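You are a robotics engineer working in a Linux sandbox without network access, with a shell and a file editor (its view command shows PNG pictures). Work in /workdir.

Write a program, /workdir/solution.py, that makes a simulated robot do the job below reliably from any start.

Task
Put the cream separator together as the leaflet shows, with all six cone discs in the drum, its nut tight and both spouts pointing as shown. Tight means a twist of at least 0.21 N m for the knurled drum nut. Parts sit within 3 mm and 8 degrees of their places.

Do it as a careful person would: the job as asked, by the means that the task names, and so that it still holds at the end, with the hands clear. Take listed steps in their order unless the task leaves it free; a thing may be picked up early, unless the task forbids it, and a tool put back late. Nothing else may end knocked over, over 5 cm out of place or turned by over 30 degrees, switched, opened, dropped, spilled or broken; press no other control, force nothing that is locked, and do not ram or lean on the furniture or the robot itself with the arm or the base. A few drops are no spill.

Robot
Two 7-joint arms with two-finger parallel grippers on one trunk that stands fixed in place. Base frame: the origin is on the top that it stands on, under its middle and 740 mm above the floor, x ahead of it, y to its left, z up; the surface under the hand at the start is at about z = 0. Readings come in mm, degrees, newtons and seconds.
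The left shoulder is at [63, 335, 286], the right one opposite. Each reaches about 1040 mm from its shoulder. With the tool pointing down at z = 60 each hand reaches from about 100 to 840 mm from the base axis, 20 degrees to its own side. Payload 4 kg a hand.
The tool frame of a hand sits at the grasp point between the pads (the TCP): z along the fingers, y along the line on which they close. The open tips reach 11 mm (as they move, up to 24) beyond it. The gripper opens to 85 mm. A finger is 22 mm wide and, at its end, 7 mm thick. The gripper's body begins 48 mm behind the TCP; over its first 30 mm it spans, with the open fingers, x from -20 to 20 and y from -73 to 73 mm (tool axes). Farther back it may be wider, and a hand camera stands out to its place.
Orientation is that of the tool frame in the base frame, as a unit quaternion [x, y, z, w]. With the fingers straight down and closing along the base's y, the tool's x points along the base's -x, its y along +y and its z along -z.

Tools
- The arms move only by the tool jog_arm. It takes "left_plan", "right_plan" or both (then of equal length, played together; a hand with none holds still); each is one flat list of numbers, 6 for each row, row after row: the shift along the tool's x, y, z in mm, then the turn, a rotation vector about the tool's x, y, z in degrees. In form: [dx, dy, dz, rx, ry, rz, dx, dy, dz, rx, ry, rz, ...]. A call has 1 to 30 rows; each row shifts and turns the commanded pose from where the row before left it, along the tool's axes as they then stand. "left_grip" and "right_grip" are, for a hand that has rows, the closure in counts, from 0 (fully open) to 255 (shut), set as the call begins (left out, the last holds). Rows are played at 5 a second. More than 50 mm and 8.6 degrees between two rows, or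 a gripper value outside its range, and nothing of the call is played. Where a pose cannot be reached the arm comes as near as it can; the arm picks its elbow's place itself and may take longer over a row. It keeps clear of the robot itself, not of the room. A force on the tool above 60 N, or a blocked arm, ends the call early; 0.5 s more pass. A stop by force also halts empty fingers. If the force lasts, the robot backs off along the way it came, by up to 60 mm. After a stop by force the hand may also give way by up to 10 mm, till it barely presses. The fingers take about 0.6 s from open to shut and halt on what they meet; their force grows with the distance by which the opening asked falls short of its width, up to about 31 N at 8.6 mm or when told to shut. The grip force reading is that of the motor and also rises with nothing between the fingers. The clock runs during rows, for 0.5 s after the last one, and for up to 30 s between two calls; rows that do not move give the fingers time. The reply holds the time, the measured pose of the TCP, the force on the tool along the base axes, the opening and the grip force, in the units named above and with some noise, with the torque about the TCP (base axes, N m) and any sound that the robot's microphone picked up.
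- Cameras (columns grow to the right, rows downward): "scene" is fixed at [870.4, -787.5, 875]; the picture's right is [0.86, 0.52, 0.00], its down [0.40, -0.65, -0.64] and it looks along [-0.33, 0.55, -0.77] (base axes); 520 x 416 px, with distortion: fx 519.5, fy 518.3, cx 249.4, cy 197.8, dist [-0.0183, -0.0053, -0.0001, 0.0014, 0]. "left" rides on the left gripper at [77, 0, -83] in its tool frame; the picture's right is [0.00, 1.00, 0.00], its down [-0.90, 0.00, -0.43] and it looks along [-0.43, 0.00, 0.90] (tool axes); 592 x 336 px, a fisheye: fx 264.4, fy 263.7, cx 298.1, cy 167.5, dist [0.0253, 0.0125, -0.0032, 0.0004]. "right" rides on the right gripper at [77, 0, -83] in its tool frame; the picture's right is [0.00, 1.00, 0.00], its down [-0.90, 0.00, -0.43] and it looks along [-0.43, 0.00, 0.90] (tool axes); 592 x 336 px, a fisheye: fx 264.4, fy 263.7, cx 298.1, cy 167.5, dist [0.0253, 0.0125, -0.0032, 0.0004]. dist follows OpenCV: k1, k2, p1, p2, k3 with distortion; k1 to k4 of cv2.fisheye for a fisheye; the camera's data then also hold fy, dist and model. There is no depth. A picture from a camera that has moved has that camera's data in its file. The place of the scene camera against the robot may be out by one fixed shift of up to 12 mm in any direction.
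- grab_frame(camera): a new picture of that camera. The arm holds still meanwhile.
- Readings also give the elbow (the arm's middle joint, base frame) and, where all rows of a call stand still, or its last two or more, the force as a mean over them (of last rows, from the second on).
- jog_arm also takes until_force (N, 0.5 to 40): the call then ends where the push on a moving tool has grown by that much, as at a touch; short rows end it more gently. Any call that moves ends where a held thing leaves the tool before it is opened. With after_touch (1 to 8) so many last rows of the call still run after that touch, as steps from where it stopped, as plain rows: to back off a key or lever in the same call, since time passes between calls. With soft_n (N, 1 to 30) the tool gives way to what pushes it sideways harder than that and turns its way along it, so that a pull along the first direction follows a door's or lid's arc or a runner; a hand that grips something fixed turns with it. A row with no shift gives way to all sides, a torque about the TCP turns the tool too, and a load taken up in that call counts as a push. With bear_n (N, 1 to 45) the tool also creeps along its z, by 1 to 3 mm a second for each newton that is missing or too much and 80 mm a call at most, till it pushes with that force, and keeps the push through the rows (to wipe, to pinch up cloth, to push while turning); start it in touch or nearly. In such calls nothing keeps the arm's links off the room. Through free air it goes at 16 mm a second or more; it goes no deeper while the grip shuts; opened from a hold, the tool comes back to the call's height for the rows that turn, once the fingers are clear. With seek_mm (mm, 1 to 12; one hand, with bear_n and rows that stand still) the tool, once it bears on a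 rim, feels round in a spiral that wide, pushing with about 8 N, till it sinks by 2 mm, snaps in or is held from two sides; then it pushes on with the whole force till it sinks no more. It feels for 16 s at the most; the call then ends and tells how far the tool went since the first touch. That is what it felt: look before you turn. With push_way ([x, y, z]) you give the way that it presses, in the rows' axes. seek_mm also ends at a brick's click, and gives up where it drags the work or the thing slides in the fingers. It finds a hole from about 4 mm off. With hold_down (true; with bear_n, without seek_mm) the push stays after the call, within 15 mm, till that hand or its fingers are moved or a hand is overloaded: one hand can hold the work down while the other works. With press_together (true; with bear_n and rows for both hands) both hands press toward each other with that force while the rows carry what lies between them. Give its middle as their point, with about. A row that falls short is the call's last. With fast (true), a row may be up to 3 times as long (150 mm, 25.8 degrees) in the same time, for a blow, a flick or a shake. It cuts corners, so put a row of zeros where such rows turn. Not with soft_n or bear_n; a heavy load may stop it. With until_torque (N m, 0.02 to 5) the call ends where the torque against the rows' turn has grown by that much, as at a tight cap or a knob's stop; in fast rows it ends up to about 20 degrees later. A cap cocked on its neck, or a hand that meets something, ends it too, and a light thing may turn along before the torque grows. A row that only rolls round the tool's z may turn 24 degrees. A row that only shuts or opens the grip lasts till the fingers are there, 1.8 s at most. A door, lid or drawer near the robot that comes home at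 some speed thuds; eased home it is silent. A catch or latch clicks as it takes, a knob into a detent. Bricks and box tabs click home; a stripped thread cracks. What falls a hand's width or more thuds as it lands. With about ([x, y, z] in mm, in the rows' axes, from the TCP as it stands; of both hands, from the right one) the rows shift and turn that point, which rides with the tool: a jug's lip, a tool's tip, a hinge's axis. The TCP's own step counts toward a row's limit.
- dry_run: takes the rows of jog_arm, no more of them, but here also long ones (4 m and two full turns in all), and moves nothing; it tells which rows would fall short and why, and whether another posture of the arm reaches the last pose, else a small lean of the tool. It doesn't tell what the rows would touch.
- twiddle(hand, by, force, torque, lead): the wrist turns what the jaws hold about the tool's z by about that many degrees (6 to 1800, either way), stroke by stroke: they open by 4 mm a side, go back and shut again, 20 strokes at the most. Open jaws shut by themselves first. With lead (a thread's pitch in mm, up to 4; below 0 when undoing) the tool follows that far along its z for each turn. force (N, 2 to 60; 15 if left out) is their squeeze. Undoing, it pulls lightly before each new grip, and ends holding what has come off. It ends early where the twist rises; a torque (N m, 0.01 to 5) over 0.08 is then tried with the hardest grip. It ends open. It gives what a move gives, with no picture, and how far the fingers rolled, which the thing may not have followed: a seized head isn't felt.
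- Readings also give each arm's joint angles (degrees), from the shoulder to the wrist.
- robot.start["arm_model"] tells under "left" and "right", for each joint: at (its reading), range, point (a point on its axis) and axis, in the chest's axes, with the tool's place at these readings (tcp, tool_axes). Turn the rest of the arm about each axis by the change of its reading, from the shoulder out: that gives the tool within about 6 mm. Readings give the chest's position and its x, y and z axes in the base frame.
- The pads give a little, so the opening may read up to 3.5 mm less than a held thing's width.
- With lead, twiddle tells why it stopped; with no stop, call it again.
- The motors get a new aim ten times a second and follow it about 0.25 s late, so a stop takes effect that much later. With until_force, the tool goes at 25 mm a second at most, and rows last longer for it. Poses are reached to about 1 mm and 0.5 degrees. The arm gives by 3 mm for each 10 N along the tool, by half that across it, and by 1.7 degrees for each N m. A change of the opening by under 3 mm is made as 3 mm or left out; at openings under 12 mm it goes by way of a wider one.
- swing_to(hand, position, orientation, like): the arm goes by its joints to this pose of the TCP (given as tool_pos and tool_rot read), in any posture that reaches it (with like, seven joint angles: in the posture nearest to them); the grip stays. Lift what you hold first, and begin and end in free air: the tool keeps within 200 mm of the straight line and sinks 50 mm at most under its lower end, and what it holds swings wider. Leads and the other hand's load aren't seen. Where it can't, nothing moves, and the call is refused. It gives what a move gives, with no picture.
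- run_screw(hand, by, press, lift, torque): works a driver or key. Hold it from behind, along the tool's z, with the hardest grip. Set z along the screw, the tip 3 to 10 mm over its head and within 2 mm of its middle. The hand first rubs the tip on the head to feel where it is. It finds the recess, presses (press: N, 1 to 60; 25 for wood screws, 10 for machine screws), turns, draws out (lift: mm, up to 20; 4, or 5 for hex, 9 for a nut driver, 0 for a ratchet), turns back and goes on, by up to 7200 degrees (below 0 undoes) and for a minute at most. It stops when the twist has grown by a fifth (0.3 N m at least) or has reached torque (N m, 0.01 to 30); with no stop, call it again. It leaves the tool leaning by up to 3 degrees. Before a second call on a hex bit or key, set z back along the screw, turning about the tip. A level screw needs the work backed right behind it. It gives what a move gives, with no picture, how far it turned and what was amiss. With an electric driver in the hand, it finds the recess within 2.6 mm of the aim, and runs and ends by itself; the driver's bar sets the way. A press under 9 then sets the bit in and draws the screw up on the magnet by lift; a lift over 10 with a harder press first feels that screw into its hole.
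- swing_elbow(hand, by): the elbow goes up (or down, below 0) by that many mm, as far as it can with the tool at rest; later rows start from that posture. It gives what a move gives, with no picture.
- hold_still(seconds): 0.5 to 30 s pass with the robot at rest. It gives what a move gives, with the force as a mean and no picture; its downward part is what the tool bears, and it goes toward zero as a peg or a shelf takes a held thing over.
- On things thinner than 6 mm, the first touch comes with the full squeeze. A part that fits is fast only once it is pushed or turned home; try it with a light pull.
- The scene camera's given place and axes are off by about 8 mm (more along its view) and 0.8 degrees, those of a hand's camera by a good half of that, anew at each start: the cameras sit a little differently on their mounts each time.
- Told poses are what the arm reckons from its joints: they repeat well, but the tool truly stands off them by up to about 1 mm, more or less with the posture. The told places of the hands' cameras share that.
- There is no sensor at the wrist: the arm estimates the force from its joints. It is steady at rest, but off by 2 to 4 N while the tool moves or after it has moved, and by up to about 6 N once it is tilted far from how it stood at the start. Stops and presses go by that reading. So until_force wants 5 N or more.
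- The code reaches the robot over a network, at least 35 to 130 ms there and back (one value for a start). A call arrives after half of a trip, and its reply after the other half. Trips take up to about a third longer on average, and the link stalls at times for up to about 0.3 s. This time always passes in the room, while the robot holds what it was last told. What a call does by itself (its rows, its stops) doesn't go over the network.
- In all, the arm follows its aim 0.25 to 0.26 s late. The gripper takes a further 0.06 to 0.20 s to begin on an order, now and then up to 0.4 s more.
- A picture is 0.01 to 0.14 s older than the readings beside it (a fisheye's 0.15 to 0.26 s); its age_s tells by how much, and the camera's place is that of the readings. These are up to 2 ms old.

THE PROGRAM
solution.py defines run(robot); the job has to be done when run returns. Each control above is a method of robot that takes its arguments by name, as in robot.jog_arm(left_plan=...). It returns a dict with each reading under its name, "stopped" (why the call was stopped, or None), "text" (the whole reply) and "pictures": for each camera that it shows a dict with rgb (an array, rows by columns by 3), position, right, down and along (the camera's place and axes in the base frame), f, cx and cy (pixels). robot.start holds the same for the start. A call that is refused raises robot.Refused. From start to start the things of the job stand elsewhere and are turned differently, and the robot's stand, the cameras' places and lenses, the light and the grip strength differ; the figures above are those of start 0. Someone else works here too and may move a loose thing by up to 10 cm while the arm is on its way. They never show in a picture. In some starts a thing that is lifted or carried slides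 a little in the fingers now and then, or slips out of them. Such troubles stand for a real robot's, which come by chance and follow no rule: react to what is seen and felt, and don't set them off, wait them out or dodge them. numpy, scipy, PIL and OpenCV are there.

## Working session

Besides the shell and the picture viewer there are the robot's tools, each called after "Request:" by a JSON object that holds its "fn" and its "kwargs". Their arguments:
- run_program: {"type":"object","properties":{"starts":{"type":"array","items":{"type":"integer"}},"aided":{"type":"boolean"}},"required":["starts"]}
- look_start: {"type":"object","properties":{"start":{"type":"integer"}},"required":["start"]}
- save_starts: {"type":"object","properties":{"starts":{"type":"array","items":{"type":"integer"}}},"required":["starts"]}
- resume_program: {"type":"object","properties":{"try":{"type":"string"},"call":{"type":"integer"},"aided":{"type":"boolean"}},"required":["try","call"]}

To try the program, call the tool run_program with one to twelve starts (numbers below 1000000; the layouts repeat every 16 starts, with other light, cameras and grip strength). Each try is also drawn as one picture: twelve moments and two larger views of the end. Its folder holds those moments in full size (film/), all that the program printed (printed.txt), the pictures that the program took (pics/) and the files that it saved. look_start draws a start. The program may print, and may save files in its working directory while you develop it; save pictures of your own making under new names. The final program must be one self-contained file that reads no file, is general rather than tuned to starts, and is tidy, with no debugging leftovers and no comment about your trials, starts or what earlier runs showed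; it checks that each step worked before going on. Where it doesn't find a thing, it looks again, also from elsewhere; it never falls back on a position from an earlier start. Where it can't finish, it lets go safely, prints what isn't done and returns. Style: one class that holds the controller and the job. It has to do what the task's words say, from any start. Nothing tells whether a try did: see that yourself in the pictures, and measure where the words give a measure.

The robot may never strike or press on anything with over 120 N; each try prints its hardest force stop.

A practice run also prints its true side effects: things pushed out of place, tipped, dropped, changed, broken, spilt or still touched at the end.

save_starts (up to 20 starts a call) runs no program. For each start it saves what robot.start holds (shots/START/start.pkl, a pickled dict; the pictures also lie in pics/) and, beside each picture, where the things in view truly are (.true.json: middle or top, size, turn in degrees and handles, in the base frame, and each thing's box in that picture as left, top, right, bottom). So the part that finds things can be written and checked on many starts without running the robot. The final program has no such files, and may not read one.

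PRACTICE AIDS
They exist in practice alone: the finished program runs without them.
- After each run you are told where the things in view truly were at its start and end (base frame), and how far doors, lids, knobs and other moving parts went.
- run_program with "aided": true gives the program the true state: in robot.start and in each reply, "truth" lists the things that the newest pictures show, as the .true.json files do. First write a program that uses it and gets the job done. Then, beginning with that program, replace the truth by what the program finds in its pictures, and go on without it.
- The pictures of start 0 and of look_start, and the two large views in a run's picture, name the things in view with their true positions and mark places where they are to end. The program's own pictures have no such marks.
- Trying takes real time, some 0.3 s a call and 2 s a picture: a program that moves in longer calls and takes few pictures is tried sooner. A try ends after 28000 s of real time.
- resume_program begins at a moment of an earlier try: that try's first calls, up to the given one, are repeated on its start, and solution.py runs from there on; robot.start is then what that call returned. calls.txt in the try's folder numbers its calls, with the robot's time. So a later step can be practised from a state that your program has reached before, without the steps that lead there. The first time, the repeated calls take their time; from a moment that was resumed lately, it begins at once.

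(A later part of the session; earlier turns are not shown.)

```bash
cd /workdir/dev; cat p5_job.py | sed -n 1,520p
```

```text
# ---------------------------------------------------------------------------------- the job

def grip_of(width, tips, leans=(0,), wall=0, slant=0, spacing=15, to_seat=True, awkward=0, swivel=3,
            press=0, at=0):
    """A way to grip a part: the width between the fingers, and the height of their tips on it.

    leans: by how much the hand may lean. wall, slant: the radius and slope of a pinched wall.
    spacing: the angle between grasps. to_seat: whether the fingers have room at the seat.
    swivel: by how much a picture may find the part turned between the pads.
    press: by how much the tips may press on the top that the part lies on.
    at: how far along the part's x the gripped piece stands.
    """
    return SimpleNamespace(**locals())


def rescue_grip(width, height, **more):
    """A grip from any side on a fallen part, at this height on it."""
    return grip_of(width, height, **{'leans': range(-170, 181, 10), 'to_seat': False, **more})


def step_of(kind, height, entry, *grips, yaw=None, drop=0, proud=0, leeway=2.5):
    """One step of the leaflet, in which a part goes on from above.

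    height: that of its seat on the stand. entry: how far above that it meets what guides it.
    yaw: its turn against the stand, if that matters. drop: how far above its seat it is let go.
    proud: how far above its seat it stays till it is screwed down.
    leeway: how far from its seat it may seem to be afterwards.
    """
    return SimpleNamespace(
        kind=kind, seat=shift(0, 0, height) @ turn(Z * (yaw or 0)), way=-Z, entry=entry,
        grips=grips, round=yaw is None, drop=drop, proud=proud, leeway=leeway)


LEANS = (0, 8, -8, 16, -16, 24, -24)
LEAFLET = [
    changed(step_of('crank', 0, 32, grip_of(7.9, 21, (28, 22, 34)), yaw=0),
            seat=shift(50, 0, 74.4) @ turn(Y * 90), way=-X),
    step_of('drum bottom', 111.7, 12, grip_of(16, 57, LEANS)),
    step_of('sealing ring', 127.7, 68, grip_of(56, -8, spacing=30), grip_of(56, -4, awkward=8),
            grip_of(56, -0.5, awkward=16, press=2.5), drop=9.5, leeway=1.9),
    *(step_of('cone disc', 132 + 4.55 * k, 63 - 4.55 * k, grip_of(48, -3),
              grip_of(48, -1, awkward=16, press=3), drop=max(5 - 4 * k, 1.5), leeway=4)
      for k in range(6)),
    step_of('drum hood', 131.7, 63, grip_of(58.2, 10, LEANS[:5])),
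    step_of('drum nut', 181, 14, grip_of(28.2, 2, (0, 11, -11, 22, -22, 33, -33), spacing=5),
            proud=8.1),
    step_of('skim milk spout', 99.6, 95, grip_of(79.4, 62.5),
            grip_of(8.9, 54, LEANS, wall=39.2, to_seat=False), yaw=230),
    step_of('cream spout', 161.6, 33, grip_of(8.9, 29, LEANS[:5], wall=39.2),
            grip_of(79.4, 36.5, awkward=8), yaw=310),
    step_of('float chamber', 197.6, 6, grip_of(8.9, 24, LEANS, wall=39.2),
            grip_of(79.4, 36.5, awkward=8)),
    step_of('float', 209.3, 31, grip_of(11.4, 15, LEANS)),
    step_of('milk tank', 233.6, 6, grip_of(5.5, 60, LEANS[:5], wall=69.4, slant=6.3)),
    step_of('tap', 245.3, 18, grip_of(21.6, 77, LEANS, swivel=0.1), leeway=2),
]
BY_THE_SPINDLE = grip_of(7.6, 114)
BY_THE_SKIRT = rescue_grip(5, 3.5, wall=41.6)
BY_THE_LIP = rescue_grip(8.9, 35, wall=39.2)
BY_BOTH_ENDS = rescue_grip(41.6, 20.8, wall=31, slant=90)
RESCUE_GRIPS = {
    'crank': [rescue_grip(21.4, 54, at=54)],
    'drum bottom': [rescue_grip(58, 12), rescue_grip(16, 44)],
    'cone disc': [rescue_grip(48, 0.9)],
    'drum hood': [rescue_grip(58.2, 14)],
    'drum nut': [rescue_grip(28.2, 8, leans=range(-50, 51, 5), to_seat=True),
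                 rescue_grip(28.2, 6, leans=range(-90, 91, 10))],
    'skim milk spout': [rescue_grip(67.6, 33.8, wall=31, slant=90), rescue_grip(8.9, 61, wall=39.2),
                        rescue_grip(5, 7, wall=41.6)],
    'cream spout': [BY_BOTH_ENDS, BY_THE_LIP, BY_THE_SKIRT],
    'float chamber': [BY_BOTH_ENDS, BY_THE_LIP, BY_THE_SKIRT],
    'float': [rescue_grip(44, 6.5), rescue_grip(11.4, 21)],
    'milk tank': [rescue_grip(5.5, 75, wall=71.1, slant=6.3), BY_THE_SKIRT],
    'tap': [rescue_grip(21.6, 84, leans=range(-55, 56, 5), to_seat=True),
            *(rescue_grip(9.4, height) for height in (52, 36, 26, 16)), rescue_grip(21.6, 84)],
}
LOOSE_PARTS = ('skim milk spout', 'cream spout', 'milk tank', 'float chamber', 'crank', 'float',
               'drum hood', 'drum bottom', 'drum nut')
STACKED = ('skim milk spout', 'cream spout', 'float chamber', 'milk tank')
TOURS = [[*(('left', 610, y, 0) for y in (80, 250, 420)),
          *(('right', 610, y, 0) for y in (-600, -430, -260, -90))],
         [('right', 500, -200, -90), ('right', 500, -330, 90), ('right', 500, -520, 90),
          ('left', 500, 150, 90), ('left', 500, 330, -90)]]
DOUBTFUL, SURE, CLEAR = 0.3, 0.46, 0.6  # scores of a fit to a picture
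TOLL = 0.007  # what a fit loses for each mm that it lies from where it is expected
NO_WAY = -100  # the merit of a grip with which a part cannot be put on
DRUM_RADIUS = 29
NUT_PITCH, NUT_STROKE, NUT_TORQUE = 1.5, 260, 0.3
DRAG = 60  # how far a part is drawn out of a corner
OVER_THE_STAND = 120  # how far above its seat the crank clears the whole stand
TAP_ROCKS = 4  # seconds for which the tap may rock in its socket
STEEPEST = 50  # the hand's greatest lean over the table
MEETING = np.array([420, 0, 450])  # where one hand passes a part to the other
SECOND_AIMS = np.array([(0, 0), (0, 0), (1.3, 0), (-1.3, 0), (0, 1.1), (0, -1.1),
                        (1.8, 1.5), (-1.8, -1.5), (1.8, -1.5), (-1.8, 1.5)])


def crank_grasp(lean):
    """The tool's pose in the crank's frame for a pinch of its arm, close to the hub."""
    lying = shift(0, 0, 20.9) @ turn(Z * 180) @ turn(X * 90)
    corner = shift(-23.5, 0, -5) @ pointing_down(0) @ turn(-Y * lean)
    return lying @ corner @ shift(-11, 0, -tip_reach(7.9))


def sides_of(grip):
    return (-1, 1) if grip.wall else (0,)


def pinch_of(grip, side, height):
    """The pose, in a part's frame, of fingertips that point down on it at this height."""
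    return shift(0, side * grip.wall, height) @ turn(-X * side * grip.slant) @ pointing_down(0)


def grasps(step):
    """The ways to hold a part that stands: each a grip, the tool's pose and the direction from
    which the hand comes, both in the part's frame, and how awkward it is."""
    for grip in step.grips:
        behind = shift(0, 0, -tip_reach(grip.width))
        for lean in grip.leans:
            if step.kind == 'crank':
                yield grip, crank_grasp(lean), Y, abs(lean - grip.leans[0])
                continue
            aside = np.sign(lean) * min(abs(lean) / 3, 4)
            tips = grip.tips + (11 - abs(aside)) * np.sin(np.radians(abs(lean)))
            for side, spin in itertools.product(sides_of(grip), range(-165, 195, grip.spacing)):
                pipe_hidden, pipe_in_the_way = abs(spin) > 105, side and abs(spin + 90 * side) < 40
                if step.round or not (pipe_hidden or pipe_in_the_way):
                    pinch = turn(Z * spin) @ pinch_of(grip, side, tips) @ turn(Y * lean)
                    yield grip, pinch @ shift(aside, 0, 0) @ behind, Z, abs(lean) + grip.awkward


def rescue_grasps(kind, pose):
    """The ways to take a fallen part from above, just to get it off the table."""
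    skin = skin_of(SHAPES[kind])[::3]
    for rank, grip in enumerate(RESCUE_GRIPS.get(kind, ())):
        spins = [shift(grip.at, 0, 0) @ turn(Z * spin) for spin in range(0, 360, 15)]
        for side, lean in itertools.product(sides_of(grip), grip.leans):
            pinch = pinch_of(grip, side, grip.tips) @ turn(Y * lean)
            for spin, aside, depth in itertools.product(spins, (-5, 0, 5), (3, 7)):
                grasp = spin @ pinch @ shift(aside, 0, depth - tip_reach(grip.width))
                _, closing, along = (pose @ grasp)[2, :3]
                if along < -0.64 and abs(closing) < 0.3:
                    points = apply(inverse(grasp), skin)
                    if not any(fouls(opened(grip, play), points) for play in (3, 9, 18)):
                        askew = lean_of(pose @ grasp) / 3 + 10 * abs(closing) + abs(aside)
                        yield grip, grasp, -grasp[:3, 2], 30 + 6 * rank + askew - depth


def stood_back(hand, tool):
    """A tool pose, drawn back from a meeting of the hands and toward the hand's own side."""
    return shift(0, SIDE[hand] * 80, 0) @ tool @ shift(0, 0, -80)


def meeting_poses(kind, tools):
    """Poses of a part at which both hands, at these tool poses on it, come from their own sides."""
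    across = tools['right'][:3, 2] - tools['left'][:3, 2]
    centred = turn(swing(unit(across), Y)) @ shift(-(tools['right'] + tools['left'])[:3, 3] / 2)
    weight_at = middle_of(kind, np.eye(4))
    for roll, pitch in itertools.product((0, 20, -20), range(0, 360, 15)):
        pose = shift(MEETING) @ turn(X * roll) @ turn(Y * pitch) @ centred
        hands = [(hand, pose @ tool) for hand, tool in tools.items()]
        if all(tool[2, 2] < 0.1 for _, tool in hands):
            ease = min(min(slack(hand, tool), slack(hand, stood_back(hand, tool)),
                           (115 - twist(hand, tool)) / 2, 20) for hand, tool in hands)
            lever = sum(abs(np.cross(apply(pose, weight_at) - tool[:3, 3], Z) @ tool[:3, 1])
                        for _, tool in hands)
            if ease > 0:
                yield pose, ease - lever / 8 - abs(roll) / 10


def ways_to_leave(load):
    """Attitudes in which a held part can be left on the table, and whether it is meant to lie so.

    Where the hand can't lean far enough for that, the part is left to topple.
    """
    if load.kind == 'tap':
        lying = [turn(X * 85) @ turn(Z * spin) for spin in range(0, 360, 10)]
        yield resting('tap', min(lying, key=lambda pose: lean_of(pose @ inverse(load.held)))), False
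    meant = turn(X * 90 * (load.kind == 'crank'))
    lean = swing(-Z, (meant @ inverse(load.held))[:3, 2])
    for limit in (45, 0):
        excess = max(norm(lean) - limit, 0)
        yield resting(load.kind, turn(-unit(lean) * excess) @ meant), not excess


def misfit(step, pose):
    """How far a part, in the stand's frame, is from its seat in mm; 1.6 degrees count as one."""
    skin, off = skin_of(SHAPES[step.kind]), inverse(step.seat) @ pose
    middle = (skin.min(0) + skin.max(0)) / 2
    angle = tilt_of(off) if step.round else norm(rotation_vector(off))
    return max(norm(apply(off, middle) - middle), angle / 1.6)


class Assembler:
    """Drives both arms and puts the separator together."""

    def __init__(self, robot):
        self.robot, self.state = robot, robot.start
        self.mount = dict.fromkeys(HANDS, MOUNT)
        self.offset = dict.fromkeys(HANDS, np.zeros(3))
        self.hand = 'left'
        self.stand = None
        self.axis = np.zeros(3)
        self.things = []
        self.fitted = []
        self.load = None
        self.released = None
        self.lost = None
        self.tried = []

    # ------------------------------------------------------------------ what is known

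    def tool(self, hand=None):
        hand = hand or self.hand
        pose = shift(self.state[f'{hand}_tool_pos'] + self.offset[hand])
        pose[:3, :3] = Rotation.from_quat(self.state[f'{hand}_tool_rot']).as_matrix()
        return pose

    def opening(self):
        return self.state[f'{self.hand}_opening']

    def sag(self):
        """How far the elbow is below its highest place."""
        return elbow_for(self.hand, self.tool())[0][2] - self.state[f'{self.hand}_elbow'][2]

    def holds(self, grip):
        return max(grip.width - 5, 1.2) < self.opening() < grip.width + (4.5 if grip.wall else 2.5)

    def carries(self):
        return self.holds(self.load.grip) and not self.load.gone

    def known(self, kind):
        return next((thing for thing in self.things if thing.kind == kind), None)

    def remember(self, kind, pose):
        self.things.append(SimpleNamespace(kind=kind, pose=pose, fallen=False))

    def forget(self, thing):
        self.things = [other for other in self.things if other is not thing]

    def lose(self, pose, release=None):
        """Notes about where the current part was lost, and how it would be held on its seat."""
        self.lost, self.released = SimpleNamespace(place=pose[:3, 3], release=release), None

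    def machine(self):
        """The stand and the parts that are on it, as bodies."""
        if self.stand is None:
            return []
        return [(SHAPES['stand'], self.stand),
                *((SHAPES[part.kind], self.stand @ part.seat) for part in self.fitted)]

    def bodies(self, but=None, without=()):
        return self.machine() + [(SHAPES[thing.kind], thing.pose) for thing in self.things
                                 if thing is not but and thing.kind not in without]

    def drift(self):
        """How far the machine seems to be from where the bare stand was last seen.

        Seen from above it is mostly the top of a stack, and each joint in that has play.
        """
        return (self.stand[:3, 3] - self.axis) * (1, 1, 0)

    def current_step(self):
        return LEAFLET[min(len(self.fitted), len(LEAFLET) - 1)]

    def obstacles(self, margin):
        """The height map to keep above; a part that was let go or lost may be on its seat."""
        step, bodies = self.current_step(), self.bodies()
        if self.released or self.lost:
            bodies.append((SHAPES[step.kind], raised(self.stand @ step.seat, step.proud + 6)))
        return height_map(bodies, margin)

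    def tops(self):
        """The flat bodies that a part can stand on."""
        boards = [(SHAPES[thing.kind], thing.pose) for thing in self.things if thing.kind in BOARDS]
        return boards + [(shape[:1], pose) for shape, pose in self.machine()[:1]]

    def ground(self):
        return cv2.morphologyEx(height_map(self.tops(), 0), cv2.MORPH_CLOSE, np.ones((3, 3)))

    def heap(self):
        """The height map of all that a fallen part can lie on."""
        return height_map(self.bodies(without=['leaflet']), 0)

    # ------------------------------------------------------------------ moving

    def play(self, rows, opening=None, **options):
        """Plays the rows; tells whether they ran to their end."""
        if opening is not None:
            counts = round((WIDEST - opening) / MM_PER_COUNT)
            options[f'{self.hand}_grip'] = int(np.clip(counts, 0, 255))
        for first in range(0, len(rows), 30):
            options[f'{self.hand}_plan'] = np.ravel(rows[first:first + 30]).tolist()
            self.state = self.robot.jog_arm(**options)
            if self.load and 'left the tool' in (self.state['stopped'] or ''):
                self.load.gone = True
            if self.state['stopped'] or any(words in self.state['text'] for words in FELL_SHORT):
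                return False
        return True

    def move(self, *goals, step=45, rest=0, **options):
        poses = [self.tool()]
        for goal in goals:
            poses += straight_way(self.hand, poses[-1], goal, step)
        return self.play(rows_along(poses) + [np.zeros(6)] * rest, **options)

    def settle(self, goal):
        for _ in range(2):
            change = inverse(self.tool()) @ goal
            if norm(change[:3, 3]) < 0.7 and norm(rotation_vector(change)) < 0.6:
                break
            self.move(goal, step=20, rest=1)

    def push(self, goal, way, force):
        """Goes toward the goal till something resists; tells how far it stays short."""
        self.move(goal, step=5, until_force=force)
        return (goal - self.tool())[:3, 3] @ way

    def bear_down(self, force, rows, **options):
        down = -Z @ self.tool()[:3, :3]
        return self.play(rows, bear_n=force, push_way=down.tolist(), **options)

    def set_fingers(self, opening):
        self.play([np.zeros(6)], opening)

    def travel(self, goal, opening=None):
        """Takes the tool and its load to the goal, over everything on the way."""
        points = hand_points(self.opening())
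        if opening is not None:
            points = np.vstack([points, hand_points(opening)])
        if self.load:
            skin = skin_of(SHAPES[self.load.kind])[::5]
            points = np.vstack([points, apply(self.load.held, skin)])
        hand, heights = self.hand, self.obstacles(16)
        way = way_over(hand, self.tool(), goal, heights, points)
        if not is_passable(hand, way):
            round_about = way_over(hand, self.tool(), PARKED[hand], heights, points)
            round_about += way_over(hand, PARKED[hand], goal, heights, points)
            way = round_about if is_passable(hand, round_about) else way
        if not self.move(*way, step=49, rest=1, opening=opening):
            if self.load and self.load.gone:
                raise RuntimeError(f'the {self.load.kind} left the fingers')
            raise RuntimeError(f'the {hand} arm was stopped on its way')
        if self.sag() > 35:
            self.state = self.robot.swing_elbow(hand=hand, by=self.sag())

    def is_parked(self):
        return SIDE[self.hand] * self.tool()[1, 3] > 400 and self.tool()[2, 3] > 280

    def is_tangled(self):
        """Whether the arm has left the posture that all plans assume: elbow up, wrist bent down."""
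        joints = np.array(self.state[f'{self.hand}_joint angles'])
        return self.sag() > 35 or joints[5] < 0 or np.abs(joints).max() > 172

    def park(self):
        try:
            if not self.is_parked():
                self.travel(PARKED[self.hand])
        except RuntimeError:
            if 'out of reach' not in self.state['text']:
                raise
            self.unfold()

    def swing_to(self, pose):
        self.state = self.robot.swing_to(
            hand=self.hand, like=PARKED_JOINTS[self.hand],
            position=(pose[:3, 3] - self.offset[self.hand]).tolist(),
            orientation=Rotation.from_matrix(pose[:3, :3]).as_quat().tolist())

    def unfold(self):
        """Swings the arm to its parking place and posture, if need be with the wrist straight."""
        try:
            self.swing_to(PARKED[self.hand])
        except self.robot.Refused:
            tool = self.tool()
            wrist = apply(tool, -HAND * Z)
            bend = swing(tool[:3, 2], wrist - self.state[f'{self.hand}_elbow'])
            way = [turn(share * bend, wrist) @ tool for share in np.linspace(0, 0.85, 16)]
            self.play(rows_along(way))
            self.swing_to(self.tool())
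            self.swing_to(PARKED[self.hand])

    def use(self, hand):
        """Makes this the working hand, in a good posture and with the other one out of its way."""
        if hand != self.hand:
            self.park()
            self.hand = hand
        if self.is_tangled():
            self.park()
            self.unfold()

    def handiest(self, tools):
        """The hand that comes to its tool pose most easily; in doubt, the working one."""
        return max(HANDS, key=lambda hand: min(slack(hand, tools[hand]), 5) + (hand == self.hand))

    @contextlib.contextmanager
    def other_hand(self):
        """Lets the idle hand work for a while; the load stays where it is."""
        hand, load = self.hand, self.load
        self.hand, self.load = OTHER[hand], None
        try:
            yield
        finally:
            self.hand, self.load = hand, load

    # ------------------------------------------------------------------ seeing

    def look(self):
        picture = self.robot.grab_frame(camera=self.hand)['pictures'][self.hand]
        tool = told_pose(picture) @ inverse(MOUNT)
        tool[:3, 3] = self.tool()[:3, 3]
        return placed(make_view(picture, self.hand, self.opening()), tool, self.mount[self.hand])

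    def view_from(self, hand, tool):
        """A view from about this pose: higher or nearer if the things or the reach ask for it."""
        self.use(hand)
        heights, points = self.obstacles(20), hand_points(85)
        for _ in range(30):
            tool = raised(tool, max(25 - headroom(heights, tool, points), 0))
            if slack(hand, tool) > 0:
                self.travel(tool, WIDEST)
                break
            tool = within_reach(hand, tool, 12)
        return self.look()

    def tour(self, stations):
        return [self.view_from(hand, shift(x, y, 300) @ pointing_down(yaw))
                for hand, x, y, yaw in stations]

    def sightings(self, views, kind):
        """Where the views may show a thing, with the scores, the likeliest first."""
        free = np.ones(MAP_SIZE, bool)
        if kind not in FIXTURES:
            taken = height_map(self.bodies(without=['leaflet']), 6)
            free = cv2.morphologyEx(taken, cv2.MORPH_CLOSE, np.ones((9, 9))) <= 12
            free &= height_map([(SHAPES['leaflet'], self.known('leaflet').pose)], 14) == 0
        free[:60] = False
        ground, others, fits = self.ground(), self.bodies(without=BOARDS), []
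        for guess in candidates(layers_of(views, others), SHAPES[kind], attitudes(kind), free):
            guesses = [guess] if kind in FIXTURES else other_attitudes(views, kind, guess, others)
            fits.append(best_fit(views, kind, guesses, ground, others))
            if fits[-1][1] > CLEAR:
                break
        return ranked(fits)

    def views_round(self, place, height, turns, aside=0):
        """Views of a place from this height, at several turns of the wrist."""
        over = shift(*place[:2], height)
        hand = max(HANDS, key=lambda hand: min(slack(hand, over @ pointing_down(0)), 10)
                   + SIDE[hand] * (place[1] - self.stand[1, 3]) / 100)
        tools = [over @ pointing_down(outward(hand, place) + turned) for turned in turns]
        return [self.view_from(hand, tool @ shift(aside, 0, 0)) for tool in tools]

    def close_views(self, place):
        """Three views of a place from close by, from different sides on which little covers it."""
        heights, points, options = self.obstacles(20), hand_points(85), []
        around, bodies = place + grid((15, 15), (15, 15), (0, 1)), self.bodies(without=BOARDS)
        leans = [0 * Z, *(lean * heading(way) for lean in (16, 32) for way in range(0, 360, 30))]
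        for hand, lean, turned in itertools.product(HANDS, leans, range(-120, 121, 30)):
            level = shift(place) @ turn(lean) @ pointing_down(outward(hand, place) + turned)
            for back in range(130, 300, 20):
                tool = level @ shift(0, 0, -back)
                if headroom(heights, tool, points) > 25:
                    if slack(hand, tool) > 0 and twist(hand, tool) < 150 - norm(lean):
                        eye = (tool @ MOUNT)[:3, 3]
                        merit = -60 * hidden(around, eye, bodies).mean() - norm(lean) / 3 - back / 4
                        options.append((merit, hand, tool, eye - place))
                    break
        views = []

        def worth(option):
            merit, hand, _, side = option
            apart = [angle_between(side, view.pose[:3, 3] - place) for view in views]
            return merit + min([32, *apart]) + 6 * (hand == self.hand)

        for _ in range(3):
            for _, hand, tool, _ in sorted(options, key=worth, reverse=True):
                if can_get_to(hand, tool, heights):
                    views.append(self.view_from(hand, tool))
                    break
        return views or self.views_round(place, 250, (-90, 0, 90))

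    def spot(self, views, kind):
        """The pose of a thing if the views show it; doubtful sightings get a closer look."""
        for pose, score in self.sightings(views, kind):
            if DOUBTFUL < score < 0.55 and kind not in FIXTURES:
                closer = self.views_round(pose[:3, 3], 150, (-45, 45))
                others = self.bodies(without=BOARDS)
                guesses = [pose, *other_attitudes(closer, kind, pose, others)]
                pose, score = best_fit(closer, kind, guesses, self.ground(), others)
            if score > SURE:
                return pose
        return None

    def search(self, views, kind):
        """Looks for a thing that stands: in the views, then in new ones from all over."""
        for views in itertools.chain([views], map(self.tour, TOURS)):
            pose = self.spot(views, kind)
            if pose is not None:
                return pose
        raise LookupError(f'the {kind} is nowhere to be seen')

    def leads(self, views, kind, done):
        """Places, other than those that are done, where the views may show a fallen part."""
        others, supports = self.bodies(without=BOARDS), [self.ground(), self.heap()]
        covers, free = [(SHAPES['stand'][1:], self.stand), *others[1:]], np.ones(MAP_SIZE, bool)
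        free[:50] = free[-20:] = False
        layer, doubtful = layers_of(views, covers, self.tops()), []

        def is_new(pose):
            return all(norm((middle_of(kind, pose) - old)[:2]) > 12 for old in done)

        guesses = candidates(layer, main_body(kind), fallen_attitudes(kind), free)
        for guess in filter(is_new, guesses):
            nearest = nearest_views(views, guess, 3)
            pose, score = fit_anyhow(nearest, kind, middle_of(kind, guess), 18, supports, others)
            if score > CLEAR and is_new(pose):
                yield middle_of(kind, pose)
```

```bash
cd /workdir/dev; cat p5_job.py | sed -n 520,1010p
```

```text
                yield middle_of(kind, pose)
            elif score > DOUBTFUL:
                doubtful.append((pose, score))
        yield from (middle_of(kind, pose) for pose, _ in ranked(doubtful)[:3] if is_new(pose))

    def examine(self, kind, place, extent, support):
        """Fits a part, in whatever attitude, to three close views of a place."""
        views, others = self.close_views(place), self.bodies(without=BOARDS)
        pose, score = fit_anyhow(views, kind, place, extent, [support, self.heap()], others)
        level = rests(SHAPES[kind], pose, self.ground())[:2][-1]
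        if gap(SHAPES[kind], pose, level) < 3:
            pose = refine(views, SHAPES[kind], level, FLAT, others, (3, 2))[0]
        score *= blackness(views, kind, pose, others)
        return pose, score - 0.6 * max(showing_through(views, SHAPES[kind], pose, others) - 0.2, 0)

    def likely_spots(self, step, place):
        """Where a lost part may be: on the machine, round the place of its loss, then all over."""
        seat, ground, done = raised(self.stand @ step.seat, step.proud), self.ground(), []
        level = apply(seat, skin_of(SHAPES[step.kind]))[:, 2].min()
        on_machine = middle_of(step.kind, seat), 36, np.full(MAP_SIZE, level)
        over_machine = norm((place - seat[:3, 3])[:2]) < 60
        if over_machine:
            yield on_machine
        for stations in (None, *TOURS):
            views = (self.tour(stations) if stations
                     else self.views_round(place, 250, (-120, 0, 120), 50))
            for lead in self.leads(views, step.kind, done):
                done.append(lead)
                yield lead, 10, ground
            if not (stations or over_machine):
                yield np.r_[place[:2], 25], 36, ground
                yield on_machine

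    def hunt(self, step, place):
        """Looks for a part that may lie anyhow, till it shows clearly or there is nowhere left."""
        pose, score = None, 0
        for spot in self.likely_spots(step, place):
            pose, score = best_of((pose, score), self.examine(step.kind, *spot))
            if score > CLEAR:
                break
        if score < SURE:
            raise LookupError(f'the {step.kind} is nowhere to be seen')
        return pose

    def retrieve(self, step):
        """Finds a lost part. One that fell onto its seat counts as let go there."""
        pose = self.hunt(step, self.lost.place)
        if self.lost.release and misfit(step, inverse(self.stand) @ pose) < step.proud + 10:
            self.released = self.lost.release
        else:
            self.things.insert(0, SimpleNamespace(kind=step.kind, pose=pose, fallen=True))
        self.lost = None

    def calibrate_hand(self, known):
        """Views the stand at three turns of the wrist, which tells how the camera is mounted.

        It also tells how far the tool is off its readings, along the axes on which the stand's
        place is known already.
        """
        foot = self.stand[:3, 3] * (1, 1, 0)
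        middle, views = outward(self.hand, foot), []
        over = shift(foot - 25 * heading(middle) + 195 * Z)
        for turned in (-120, 0, 120):
            self.travel(over @ pointing_down(middle + turned))
            views.append(self.look())
        guess = nudged(views, SHAPES['stand'], self.stand, (), grid((10, 1), (10, 1), (6, 2)))
        mount, stand = calibrate(views, guess, self.mount[self.hand])
        score = min(refine([view], SHAPES['stand'], stand, [0.01] * 6, (), [2])[1]
                    for view in views)
        if score < DOUBTFUL:
            self.park()
            raise RuntimeError('the stand is not where it was')
        offset = np.clip(foot - stand[:3, 3], -6, 6) * known
        self.mount[self.hand], self.offset[self.hand] = mount, offset
        self.stand = shift(offset) @ stand
        return score

    def survey(self):
        """Finds the stand, calibrates both hands on it, then finds all the rest."""
        self.stand, self.things, self.offset = None, [], dict.fromkeys(HANDS, np.zeros(3))
        for self.hand in HANDS:
            self.unfold()
        views = self.tour(TOURS[0])

        def corrected():
            return [placed(view, shift(self.offset[view.hand]) @ view.tool, self.mount[view.hand])
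                    for view in views]

        for hand in HANDS:
            self.mount[hand] = mount_from_pads([view for view in views if view.hand == hand])
        self.stand = self.search(corrected(), 'stand')
        for hand, known in zip(HANDS, (Z, X + Y + Z)):
            self.use(hand)
            self.calibrate_hand(known)
        views = corrected()
        for kind in FIXTURES[1:] + LOOSE_PARTS:
            pose = self.search(views, kind)
            for name, offset in ON_RACK if kind == 'full rack' else [(kind, np.eye(4))]:
                self.remember(name, pose @ offset)

    def locate(self, thing):
        """Measures a part from close by; tells how far it is from where it was thought to be."""
        views, shape, others = [self.look()], SHAPES[thing.kind], self.bodies(thing, BOARDS)
        turns = np.outer(range(-12, 13, 3) if thing.kind == 'crank' else [0], Z)
        offsets = grid(*[(5 if thing.fallen else 12, 1)] * 2, (0, 1))
        guess = nudged(views, shape, thing.pose, others, offsets, turns)
        if thing.fallen:
            pose, score = rated(views, shape, guess, FLAT, others)
        else:
            pose, score = best_fit(views, thing.kind, [guess], self.ground(), others)
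            if 'spout' in thing.kind and score > SURE:
                pose, score = aimed(views, thing.kind, pose, others)
        if score < (DOUBTFUL if thing.fallen else SURE):
            self.mislay(thing)
            raise RuntimeError(f'the {thing.kind} is no longer where it was')
        before, thing.pose = thing.pose, pose
        return gap(shape, before, pose)

    def mislay(self, thing):
        self.forget(thing)
        self.lose(thing.pose)

    def sight_machine(self, view, others):
        """Measures the stand, which is loose, and tells how well it shows: 0 if it does not."""
        whole = merged((shape, inverse(self.stand) @ pose) for shape, pose in self.machine())
        on_table, yaws = raised(self.stand, -self.stand[2, 3]), np.outer(range(-9, 10, 3), Z)

        def fitted(guess, across, up, yaw, reaches=(3, 2, 2)):
            spread = (across, across, up, 0.02, 0.02, yaw)
            return refine([view], whole, guess, spread, others, reaches)

        pose, score = fitted(on_table, 1, 0.3, 0.5, (3, 2))
        if lean_of(view.tool) > STEEPEST:
            # Seen from the side, it also shows by how much the arm mistakes its own height.
            guess = nudged([view], whole, on_table, others, grid((4, 1), (4, 1), (5, 1)), toll=TOLL)
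            moved, shown = fitted(guess, 1.5, 2, 0.5)
            if shown > score + 0.05:
                pose, score = moved, shown
        for extents, good in (([16], 0.42), ([110, 16], 0.33)):
            if score < good:
                guess = on_table
                for extent in extents:
                    offsets = grid(*[(extent, 1 + extent // 100)] * 2, (0, 1))
                    guess = nudged([view], whole, guess, others, offsets, yaws)
                moved, shown = fitted(guess, 2, 0.3, 4)
                if shown > max(score, 0.4):
                    pose, score = moved, shown
        if score < DOUBTFUL:
            return 0
        self.stand = pose
        if norm(self.drift()) > 5:
            self.axis = pose[:3, 3]
        elif not any(part.kind in STACKED for part in self.fitted):
            self.axis = self.axis + 0.4 * self.drift()
        return score

    def find_machine(self):
        """Measures the stand with the hand that is empty."""
        self.park()
        with self.other_hand():
            for turned in (0, -70, 70):
                if self.sight_machine(self.view_of_stand(turned), []) > 0.4:
                    return self.park()
            self.park()
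        raise RuntimeError('the stand is not where it was')

    def view_of_stand(self, turned):
        yaw = outward(self.hand, self.stand[:3, 3]) + turned
        return self.view_from(self.hand, shift(self.stand[:3, 3]) @ pointing_down(yaw))

    def sight_load(self, view, swivel):
        """Measures how the part sits between the fingers, and tells how well it shows."""
        kind, others = self.load.kind, self.bodies(without=BOARDS)
        pads = view.tool @ shift(0, 0, tip_reach(self.load.grip.width) - 5)
        shape, before = SHAPES[kind], view.tool @ self.load.held
        axes, pinch, rock = pads[:3, :3].T, pads[:3, 3], 1
        if kind == 'crank' and self.load.grip.to_seat:
            # Its flat arm can slide and swivel between the pads, but it stays square to them.
            before, rock = turn(swing(before[:3, 2], -axes[1]), pinch) @ before, 0.05
        spread = (2, 1, 1, rock, swivel, min(swivel, rock))
        pose, score = refine([view], shape, before, spread, others, (4, 2, 2), pads)
        tilted = grid((2, 1), (1, 1), (2, 1)), grid((9 * rock, 3), (2 * swivel, 3), (6 * rock, 3))
        slid = grid((14, 1), (0, 1), (14, 1)), grid((0, 1), (8 * swivel, 4), (0, 1))
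        bar = score + (0.06 if score > SURE else 0.03)
        for offsets, turns in [] if score > CLEAR else [tilted] if score > SURE else [tilted, slid]:
            guess = nudged([view], shape, before, others, offsets @ axes, turns @ axes, pinch, TOLL)
            fit = refine([view], shape, guess, spread, others, (3, 2, 2), pads)
            worth = fit[1] - TOLL * norm(apply(fit[0] @ inverse(before), pinch) - pinch)
            if worth > bar:
                (pose, score), bar = fit, worth
        if score < 0.28:
            self.load.unseen += 1
            self.load.gone |= kind == 'sealing ring'
            raise RuntimeError(f'the {kind} does not show between the fingers')
        if 'spout' in kind:
            turned, shown = aimed([view], kind, pose, others)
            pose = turned if shown > SURE else pose
        self.load.held = inverse(view.tool) @ pose
        return score

    def sight_both(self, step):
        """Measures the load, and the stand behind it."""
        view, stood = self.look(), self.stand
        self.sight_load(view, self.load.grip.swivel)
        shown = self.sight_machine(view, [(SHAPES[step.kind], view.tool @ self.load.held)])
        if not (shown or self.load.blind):
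            self.find_machine()
            self.load.blind = True
            raise RuntimeError(f'the stand did not show past the {step.kind}')
        if norm((self.stand - stood)[:3, 3]) > 20:
            raise RuntimeError('the stand has been moved')

    def sight_offered(self, thing, views):
        """Measures a part that is held out, in views of both hands."""
        shape, (offering, taking) = SHAPES[thing.kind], views
        others = [*self.machine(), *offering.hand_bodies, *taking.hand_bodies]
        guess = nudged(views, shape, thing.pose, others, grid(*[(4.5, 1.5)] * 3))
        pose, score = refine(views, shape, guess, (3, 3, 3, 4, 4, 4), others, (4, 3, 2))
        if score < DOUBTFUL:
            raise RuntimeError(f'the {thing.kind} does not show to the other hand')
        thing.pose = pose
        return score

    def sight_seated(self, step, height=0):
        """Measures a part that was let go at its seat; in doubt, looks from elsewhere too."""
        shape, spread, views = SHAPES[step.kind], (1, 1, 2, 2, 2, 4), []
        for turned in (None, -50, 50):
            at_hand = turned is None and norm((self.tool() - self.stand)[:2, 3]) < 150
            views.append(self.look() if at_hand else self.view_of_stand(turned or 0))
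            self.sight_machine(views[-1], [(shape, raised(self.stand @ step.seat, height))])
            seat, others = raised(self.stand @ step.seat, height), self.machine()
            if step.kind == 'sealing ring':
                seat = darkest(views, seat, others)
            pose, score = refine(views, shape, seat, spread, others, (4, 3, 2), seat)
            if score < 0.48:
                offsets = grid((3, 1), (3, 1), (7, 1)) + (6 - height / 2) * Z
                tilts = grid((8, 2), (8, 2), (0, 1))
                guess = nudged(views, shape, seat, others, offsets, tilts, toll=TOLL)
                askew, shown = refine(views, shape, guess, spread, others, (3, 2, 2), guess)
                if shown - TOLL * norm((askew - seat)[:3, 3]) > score:
                    pose, score = askew, shown
            if 'spout' in step.kind and score > 0.4:
                pose, score = aimed(views, step.kind, pose, others)
            score *= blackness(views, step.kind, pose, others)
            off = misfit(step, inverse(self.stand) @ raised(pose, -height))
            if score > 0.4 and (off < step.leeway + height / 2 or len(views) > 1):
                return pose
        self.lose(self.stand, self.released)
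        raise RuntimeError(f'the {step.kind} does not show in its place')

    # ------------------------------------------------------------------ picking up

    def way_in(self, step):
        return self.stand[:3, :3] @ step.way

    def seat_for(self, step, held, yaw, before=0):
        """The tool's pose that puts a part held like this on its seat, or so far before it."""
        tool = self.stand @ step.seat @ inverse(held)
        if step.round:
            tool = turn(Z * (yaw - bearing(tool[:3, 0])), self.stand[:3, 3]) @ tool
        return shift(-self.way_in(step) * before) @ tool

    def yaw_at_stand(self, hand, step, grip, held, heights):
        """The wrist's yaw that suits a part held like this best at the stand, and its merit."""
        middle, points, options = outward(hand, self.stand[:3, 3]), hand_points(grip.width), []
        if not grip.to_seat:
            return NO_WAY, middle
        top = max(apply(pose, skin_of(shape))[:, 2].max() for shape, pose in self.machine()[-2:])
        over = max(step.entry, (top - step.seat[2, 3]) * -step.way[2]) + 22
        for turned in range(-135, 136, 15) if step.round else [0]:
            poses = [self.seat_for(step, held, middle + turned, before) for before in (0, over)]
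            spare = min(min(slack(hand, pose), headroom(heights, pose, points), 10)
                        for pose in poses)
            options.append((spare - abs(turned) / 60 if spare >= 0 else NO_WAY, middle + turned))
        return max(options)

    def judge(self, step, thing=None):
        """A function that tells how well a grasp of a part suits a hand at the stand."""
        heights, merits = height_map(self.bodies(thing)[len(self.machine()):], 6), {}

        def merit_at_stand(hand, grip, grasp):
            held = inverse(grasp)
            key = (hand, grip.to_seat, *(held[:, 2:] if step.round else held).round(2).ravel())
            if key not in merits:
                merits[key] = self.yaw_at_stand(hand, step, grip, held, heights)[0]
            return merits[key]

        return merit_at_stand

    def plans(self, step, thing):
        """Each hand, grasp and opening of the fingers with which a part can be picked up."""
        posts = [(SHAPES[other.kind], other.pose) for other in self.things if other.kind in POSTS
                 and norm((other.pose - thing.pose)[:2, 3]) > 8]
        around = self.bodies(thing, POSTS) + posts
        maps = [height_map(around, margin) for margin in (2, 6, 12)]
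        skin = apply(thing.pose, skin_of(SHAPES[thing.kind]))
        merit_at_stand = self.judge(step, thing)
        options = [*grasps(step), *(rescue_grasps(step.kind, thing.pose) if thing.fallen else ())]
        for hand, play, (grip, grasp, way, awkward) in itertools.product(HANDS, (18, 9), options):
            tool, up, wide = thing.pose @ grasp, thing.pose[:3, :3] @ way, opened(grip, play)
            if (up[2] < 0.2 or lean_of(tool) > STEEPEST or slack(hand, tool) < 0
                    or lean_of(tool) > 35 and twist(hand, tool) > 110):
                continue
            points = np.vstack([hand_points(wide), hand_points(grip.width)])
            depth = (skin @ up).max() - (apply(tool, points) @ up).min()
            above = shift(up * max(depth + 22, 32)) @ tool
            ease = min(min(slack(hand, pose), arm_room(maps[0], hand, pose) / 2)
                       for pose in (tool, above))
            room = sum(headroom(heights, tool, points) + grip.press > 0.5
                       and headroom(heights, above, points) > 0.5 for heights in maps)
            if ease < 0 or not room:
                continue
            yaw, at_stand = bearing(tool[:3, 0]), merit_at_stand(hand, grip, grasp)
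            repeats = sum(old.hand == hand and abs(wrap(old.yaw - yaw)) < 25 for old in self.tried)
            merit = (at_stand + min(ease, 10) + 8 * room + play / 2 - 0.7 * awkward - 3 * repeats
                     - abs(wrap(yaw - outward(hand, tool[:3, 3]))) / 40 + 0.5 * (hand == self.hand))
            yield SimpleNamespace(merit=merit, hand=hand, grip=grip, grasp=grasp, wide=wide,
                                  yaw=yaw, direct=at_stand > NO_WAY, back=inverse(tool) @ above)

    def plan(self, step, thing):
        """The best of the plans; for a fallen part, one that lets the other hand take over."""
        plans = sorted(self.plans(step, thing), key=lambda plan: -plan.merit)
        heights, sorts = height_map(self.bodies(), 16), {}
        for plan in plans:
            sort = (plan.hand, plan.grip.width, plan.grip.tips, *(4 * plan.grasp[2, :3]).round())
            above = thing.pose @ plan.grasp @ plan.back
            if sort not in sorts and can_get_to(plan.hand, above, heights):
                sorts[sort] = plan
                if (plan.direct or plan.grip in step.grips
                        or self.meeting(step, plan.hand, plan.grip, inverse(plan.grasp))):
                    return plan
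        return next(iter(sorts.values() or ([] if thing.fallen else plans)), None)

    def meeting(self, step, giver, held_by, held):
        """A plan for the other hand to take a part that is held so, with the part's pose for it."""
        hand, skin, plans = OTHER[giver], skin_of(SHAPES[step.kind])[::3], []
        merit_at_stand, heights = self.judge(step), height_map(self.bodies(), 30)
        for play, (grip, grasp, _, awkward) in itertools.product((18, 9), grasps(step)):
            wide = opened(grip, play)
            if wide > grip.width + 8 and angle_between((held @ grasp)[:3, 2], Z) > 70:
                merit = merit_at_stand(hand, grip, grasp) + play - 0.7 * awkward
                plans.append(SimpleNamespace(merit=merit, hand=hand, grip=grip, grasp=grasp,
                                             wide=wide, back=shift(0, 0, -60)))
        found = []
        for plan in sorted(plans, key=lambda plan: -plan.merit):
            if len(found) > 8 or found and plan.merit < found[0].merit - 30:
                break
            if not (fouls(plan.wide, apply(inverse(plan.grasp), skin))
                    or hands_clash(held @ plan.grasp, held_by.width, (plan.wide, plan.grip.width))):
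                tools = {giver: inverse(held), hand: plan.grasp}
                poses = [(pose, ease) for pose, ease in meeting_poses(step.kind, tools)
                         if all(headroom(heights, pose @ tool, hand_points(85)) > 30
                                for tool in tools.values())]
                if poses:
                    plan.pose, ease = best_of(*poses)
                    plan.merit += ease
                    found.append(plan)
        return max(found, key=lambda plan: plan.merit, default=None)

    def ways_to_drag(self, thing):
        """Fingertips' poses on a part and ways from there, with how crowded it is at the end."""
        shape, points = SHAPES[thing.kind], hand_points(0)
        middle = middle_of(thing.kind, thing.pose)
        skin, top = apply(thing.pose, skin_of(shape)[::3]), height_map([(shape, thing.pose)], 4)
        bare, near, far = (height_map(self.bodies(thing), margin) for margin in (0, 4, 40))
        lowest = min(headroom(bare, np.eye(4), skin), 0) - 3
        for hand, direction, lean in itertools.product(HANDS, range(0, 360, 20), (0, 15, 30)):
            way = heading(direction)
            attitude = turn(np.cross(Z, way) * lean) @ pointing_down(outward(hand, middle))
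            tool = shift(middle) @ attitude
            tool = raised(tool, -headroom(top, tool, points))
            if all(slack(hand, step @ tool) > 0 and headroom(near, step @ tool, points) > -2
                   and headroom(bare, step, skin) > lowest
                   for step in (shift(way * length) for length in range(0, DRAG + 1, 10))):
                outlying = norm((middle + DRAG * way - (500, -100, 0)) * (1, 0.3, 0)) / 8
                yield far[cells_of(skin + DRAG * way)].mean() + outlying + lean / 5, hand, tool, way

    def drag(self, thing):
        """Draws a part that no hand can take toward the open table."""
        levels = apply(thing.pose, skin_of(SHAPES[thing.kind]))[:, 2]
        heights = height_map(self.bodies(), 16)
        for _, hand, tool, way in sorted(self.ways_to_drag(thing), key=lambda option: option[0]):
            if levels.min() < 40 and can_get_to(hand, raised(tool, 12), heights):
                self.use(hand)
                self.travel(raised(tool, 12), 0)
                self.push(raised(tool, -np.ptp(levels)), -Z, 6)
                stroke = [shift(way * length) @ self.tool() for length in range(0, DRAG + 1, 5)]
                self.bear_down(4, rows_along(stroke))
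                self.move(raised(self.tool(), levels.max() + 50 - self.tool()[2, 3]), step=25)
                return

    def approach(self, step):
        """Brings a hand before the part and measures it; gives the part and the plan for it."""
        thing = self.known(step.kind)
        for _ in range(3):
            plan = self.plan(step, thing)
            if plan is None:
                if thing.fallen:
                    self.drag(thing)
                self.mislay(thing)
                break
            self.tried.append(plan)
            self.use(plan.hand)
            self.travel(thing.pose @ plan.grasp @ plan.back, plan.wide)
            if self.locate(thing) < 5:
                return thing, plan
        raise RuntimeError(f'no hand can take the {step.kind} as it lies')

    def close_on(self, thing, plan):
        """Moves the open fingers round a part and shuts them; gives the load that this makes."""
        tool = thing.pose @ plan.grasp
        above = tool @ plan.back
        self.move(above, step=20)
        if self.push(tool, unit((tool - above)[:3, 3]), 10) > 4:
            self.move(above, step=20)
            raise RuntimeError(f'the fingers met something on their way to the {thing.kind}')
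        self.settle(tool)
        if thing.kind == 'sealing ring':
            self.pinch_lightly(55.6)
        else:
            self.set_fingers(0)
        if not self.holds(plan.grip):
            self.set_fingers(plan.wide)
            self.move(above, step=20)
            raise RuntimeError(f'the fingers did not close on the {thing.kind}')
        return SimpleNamespace(
            kind=thing.kind, grip=plan.grip, back=plan.back, held=inverse(self.tool()) @ thing.pose,
            source=thing, places=[], gone=False, blind=False, unseen=0, offers=0, leniency=0)

    def pick(self, step):
        thing, plan = self.approach(step)
        self.load, by_rescue = self.close_on(thing, plan), plan.grip not in step.grips
        self.forget(thing)
        if step.kind == 'sealing ring':
            self.lift_ring(step)
        way = unit(self.tool()[:3, :3] @ plan.back[:3, 3]) if thing.fallen and not by_rescue else Z
        if not self.move(shift(32 * way) @ self.tool(), step=16) or not self.carries():
            raise RuntimeError(f'the {step.kind} did not come up')
        if by_rescue:
            self.sight_load(self.look(), 4)

    def pinch_lightly(self, opening):
        """Closes on soft rubber again and again, till the motor only just feels it."""
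        for _ in range(14):
            forces = []
            for _ in range(3):
                self.set_fingers(opening)
                forces.append(self.state[f'{self.hand}_finger_force'])
            if 0.25 < np.mean(forces) < 0.8:
                return
            opening += 0.33 * np.sign(np.mean(forces) - 0.5)
            self.set_fingers(opening + 5)

    def lift_ring(self, step):
        """Lifts the ring a little; if it has slid down the pads, it is put back for a new grip."""
        low, shape = self.tool(), SHAPES[step.kind]
        self.move(raised(low, 16))
        view, others = self.look(), self.bodies(without=BOARDS)
        wanted = view.tool @ self.load.held
        guess = nudged([view], shape, raised(wanted, -8), others, grid((3, 1), (3, 1), (9, 1)))
        pose, score = refine([view], shape, guess, (2, 2, 2, 2, 2, 0.1), others, (3, 2, 2))
        sunk = (wanted - pose)[2, 3]
        if score > 0.35 and sunk < 3.5 and tilt_of(inverse(wanted) @ pose) < 8:
            return
        self.move(raised(low, np.clip(sunk + 4, 0, 16)), step=8, rest=1)
        self.things.insert(0, self.load.source)
        self.let_go()
        self.move(raised(low, 35))
        raise RuntimeError('the sealing ring slid in the fingers')

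    # ------------------------------------------------------------------ changing the grip

    def regrip(self, step):
        """Gives up a grip that is of no use at the stand: to the other hand or to the table."""
        load, plan = self.load, None
        if load.grip not in step.grips and load.offers < 3:
            load.offers += 1
            plan = self.meeting(step, self.hand, load.grip, load.held)
        if plan:
            self.hand_over(plan)
        else:
            self.set_down(step)

    def hand_over(self, plan):
        """Holds the load out; lets go only once the other hand has it."""
        self.travel(plan.pose @ inverse(self.load.held))
        self.sight_load(self.look(), 4)
        load, offering = self.load, self.tool()
        thing = SimpleNamespace(kind=load.kind, pose=offering @ load.held)
        with self.other_hand():
            self.use(self.hand)
```

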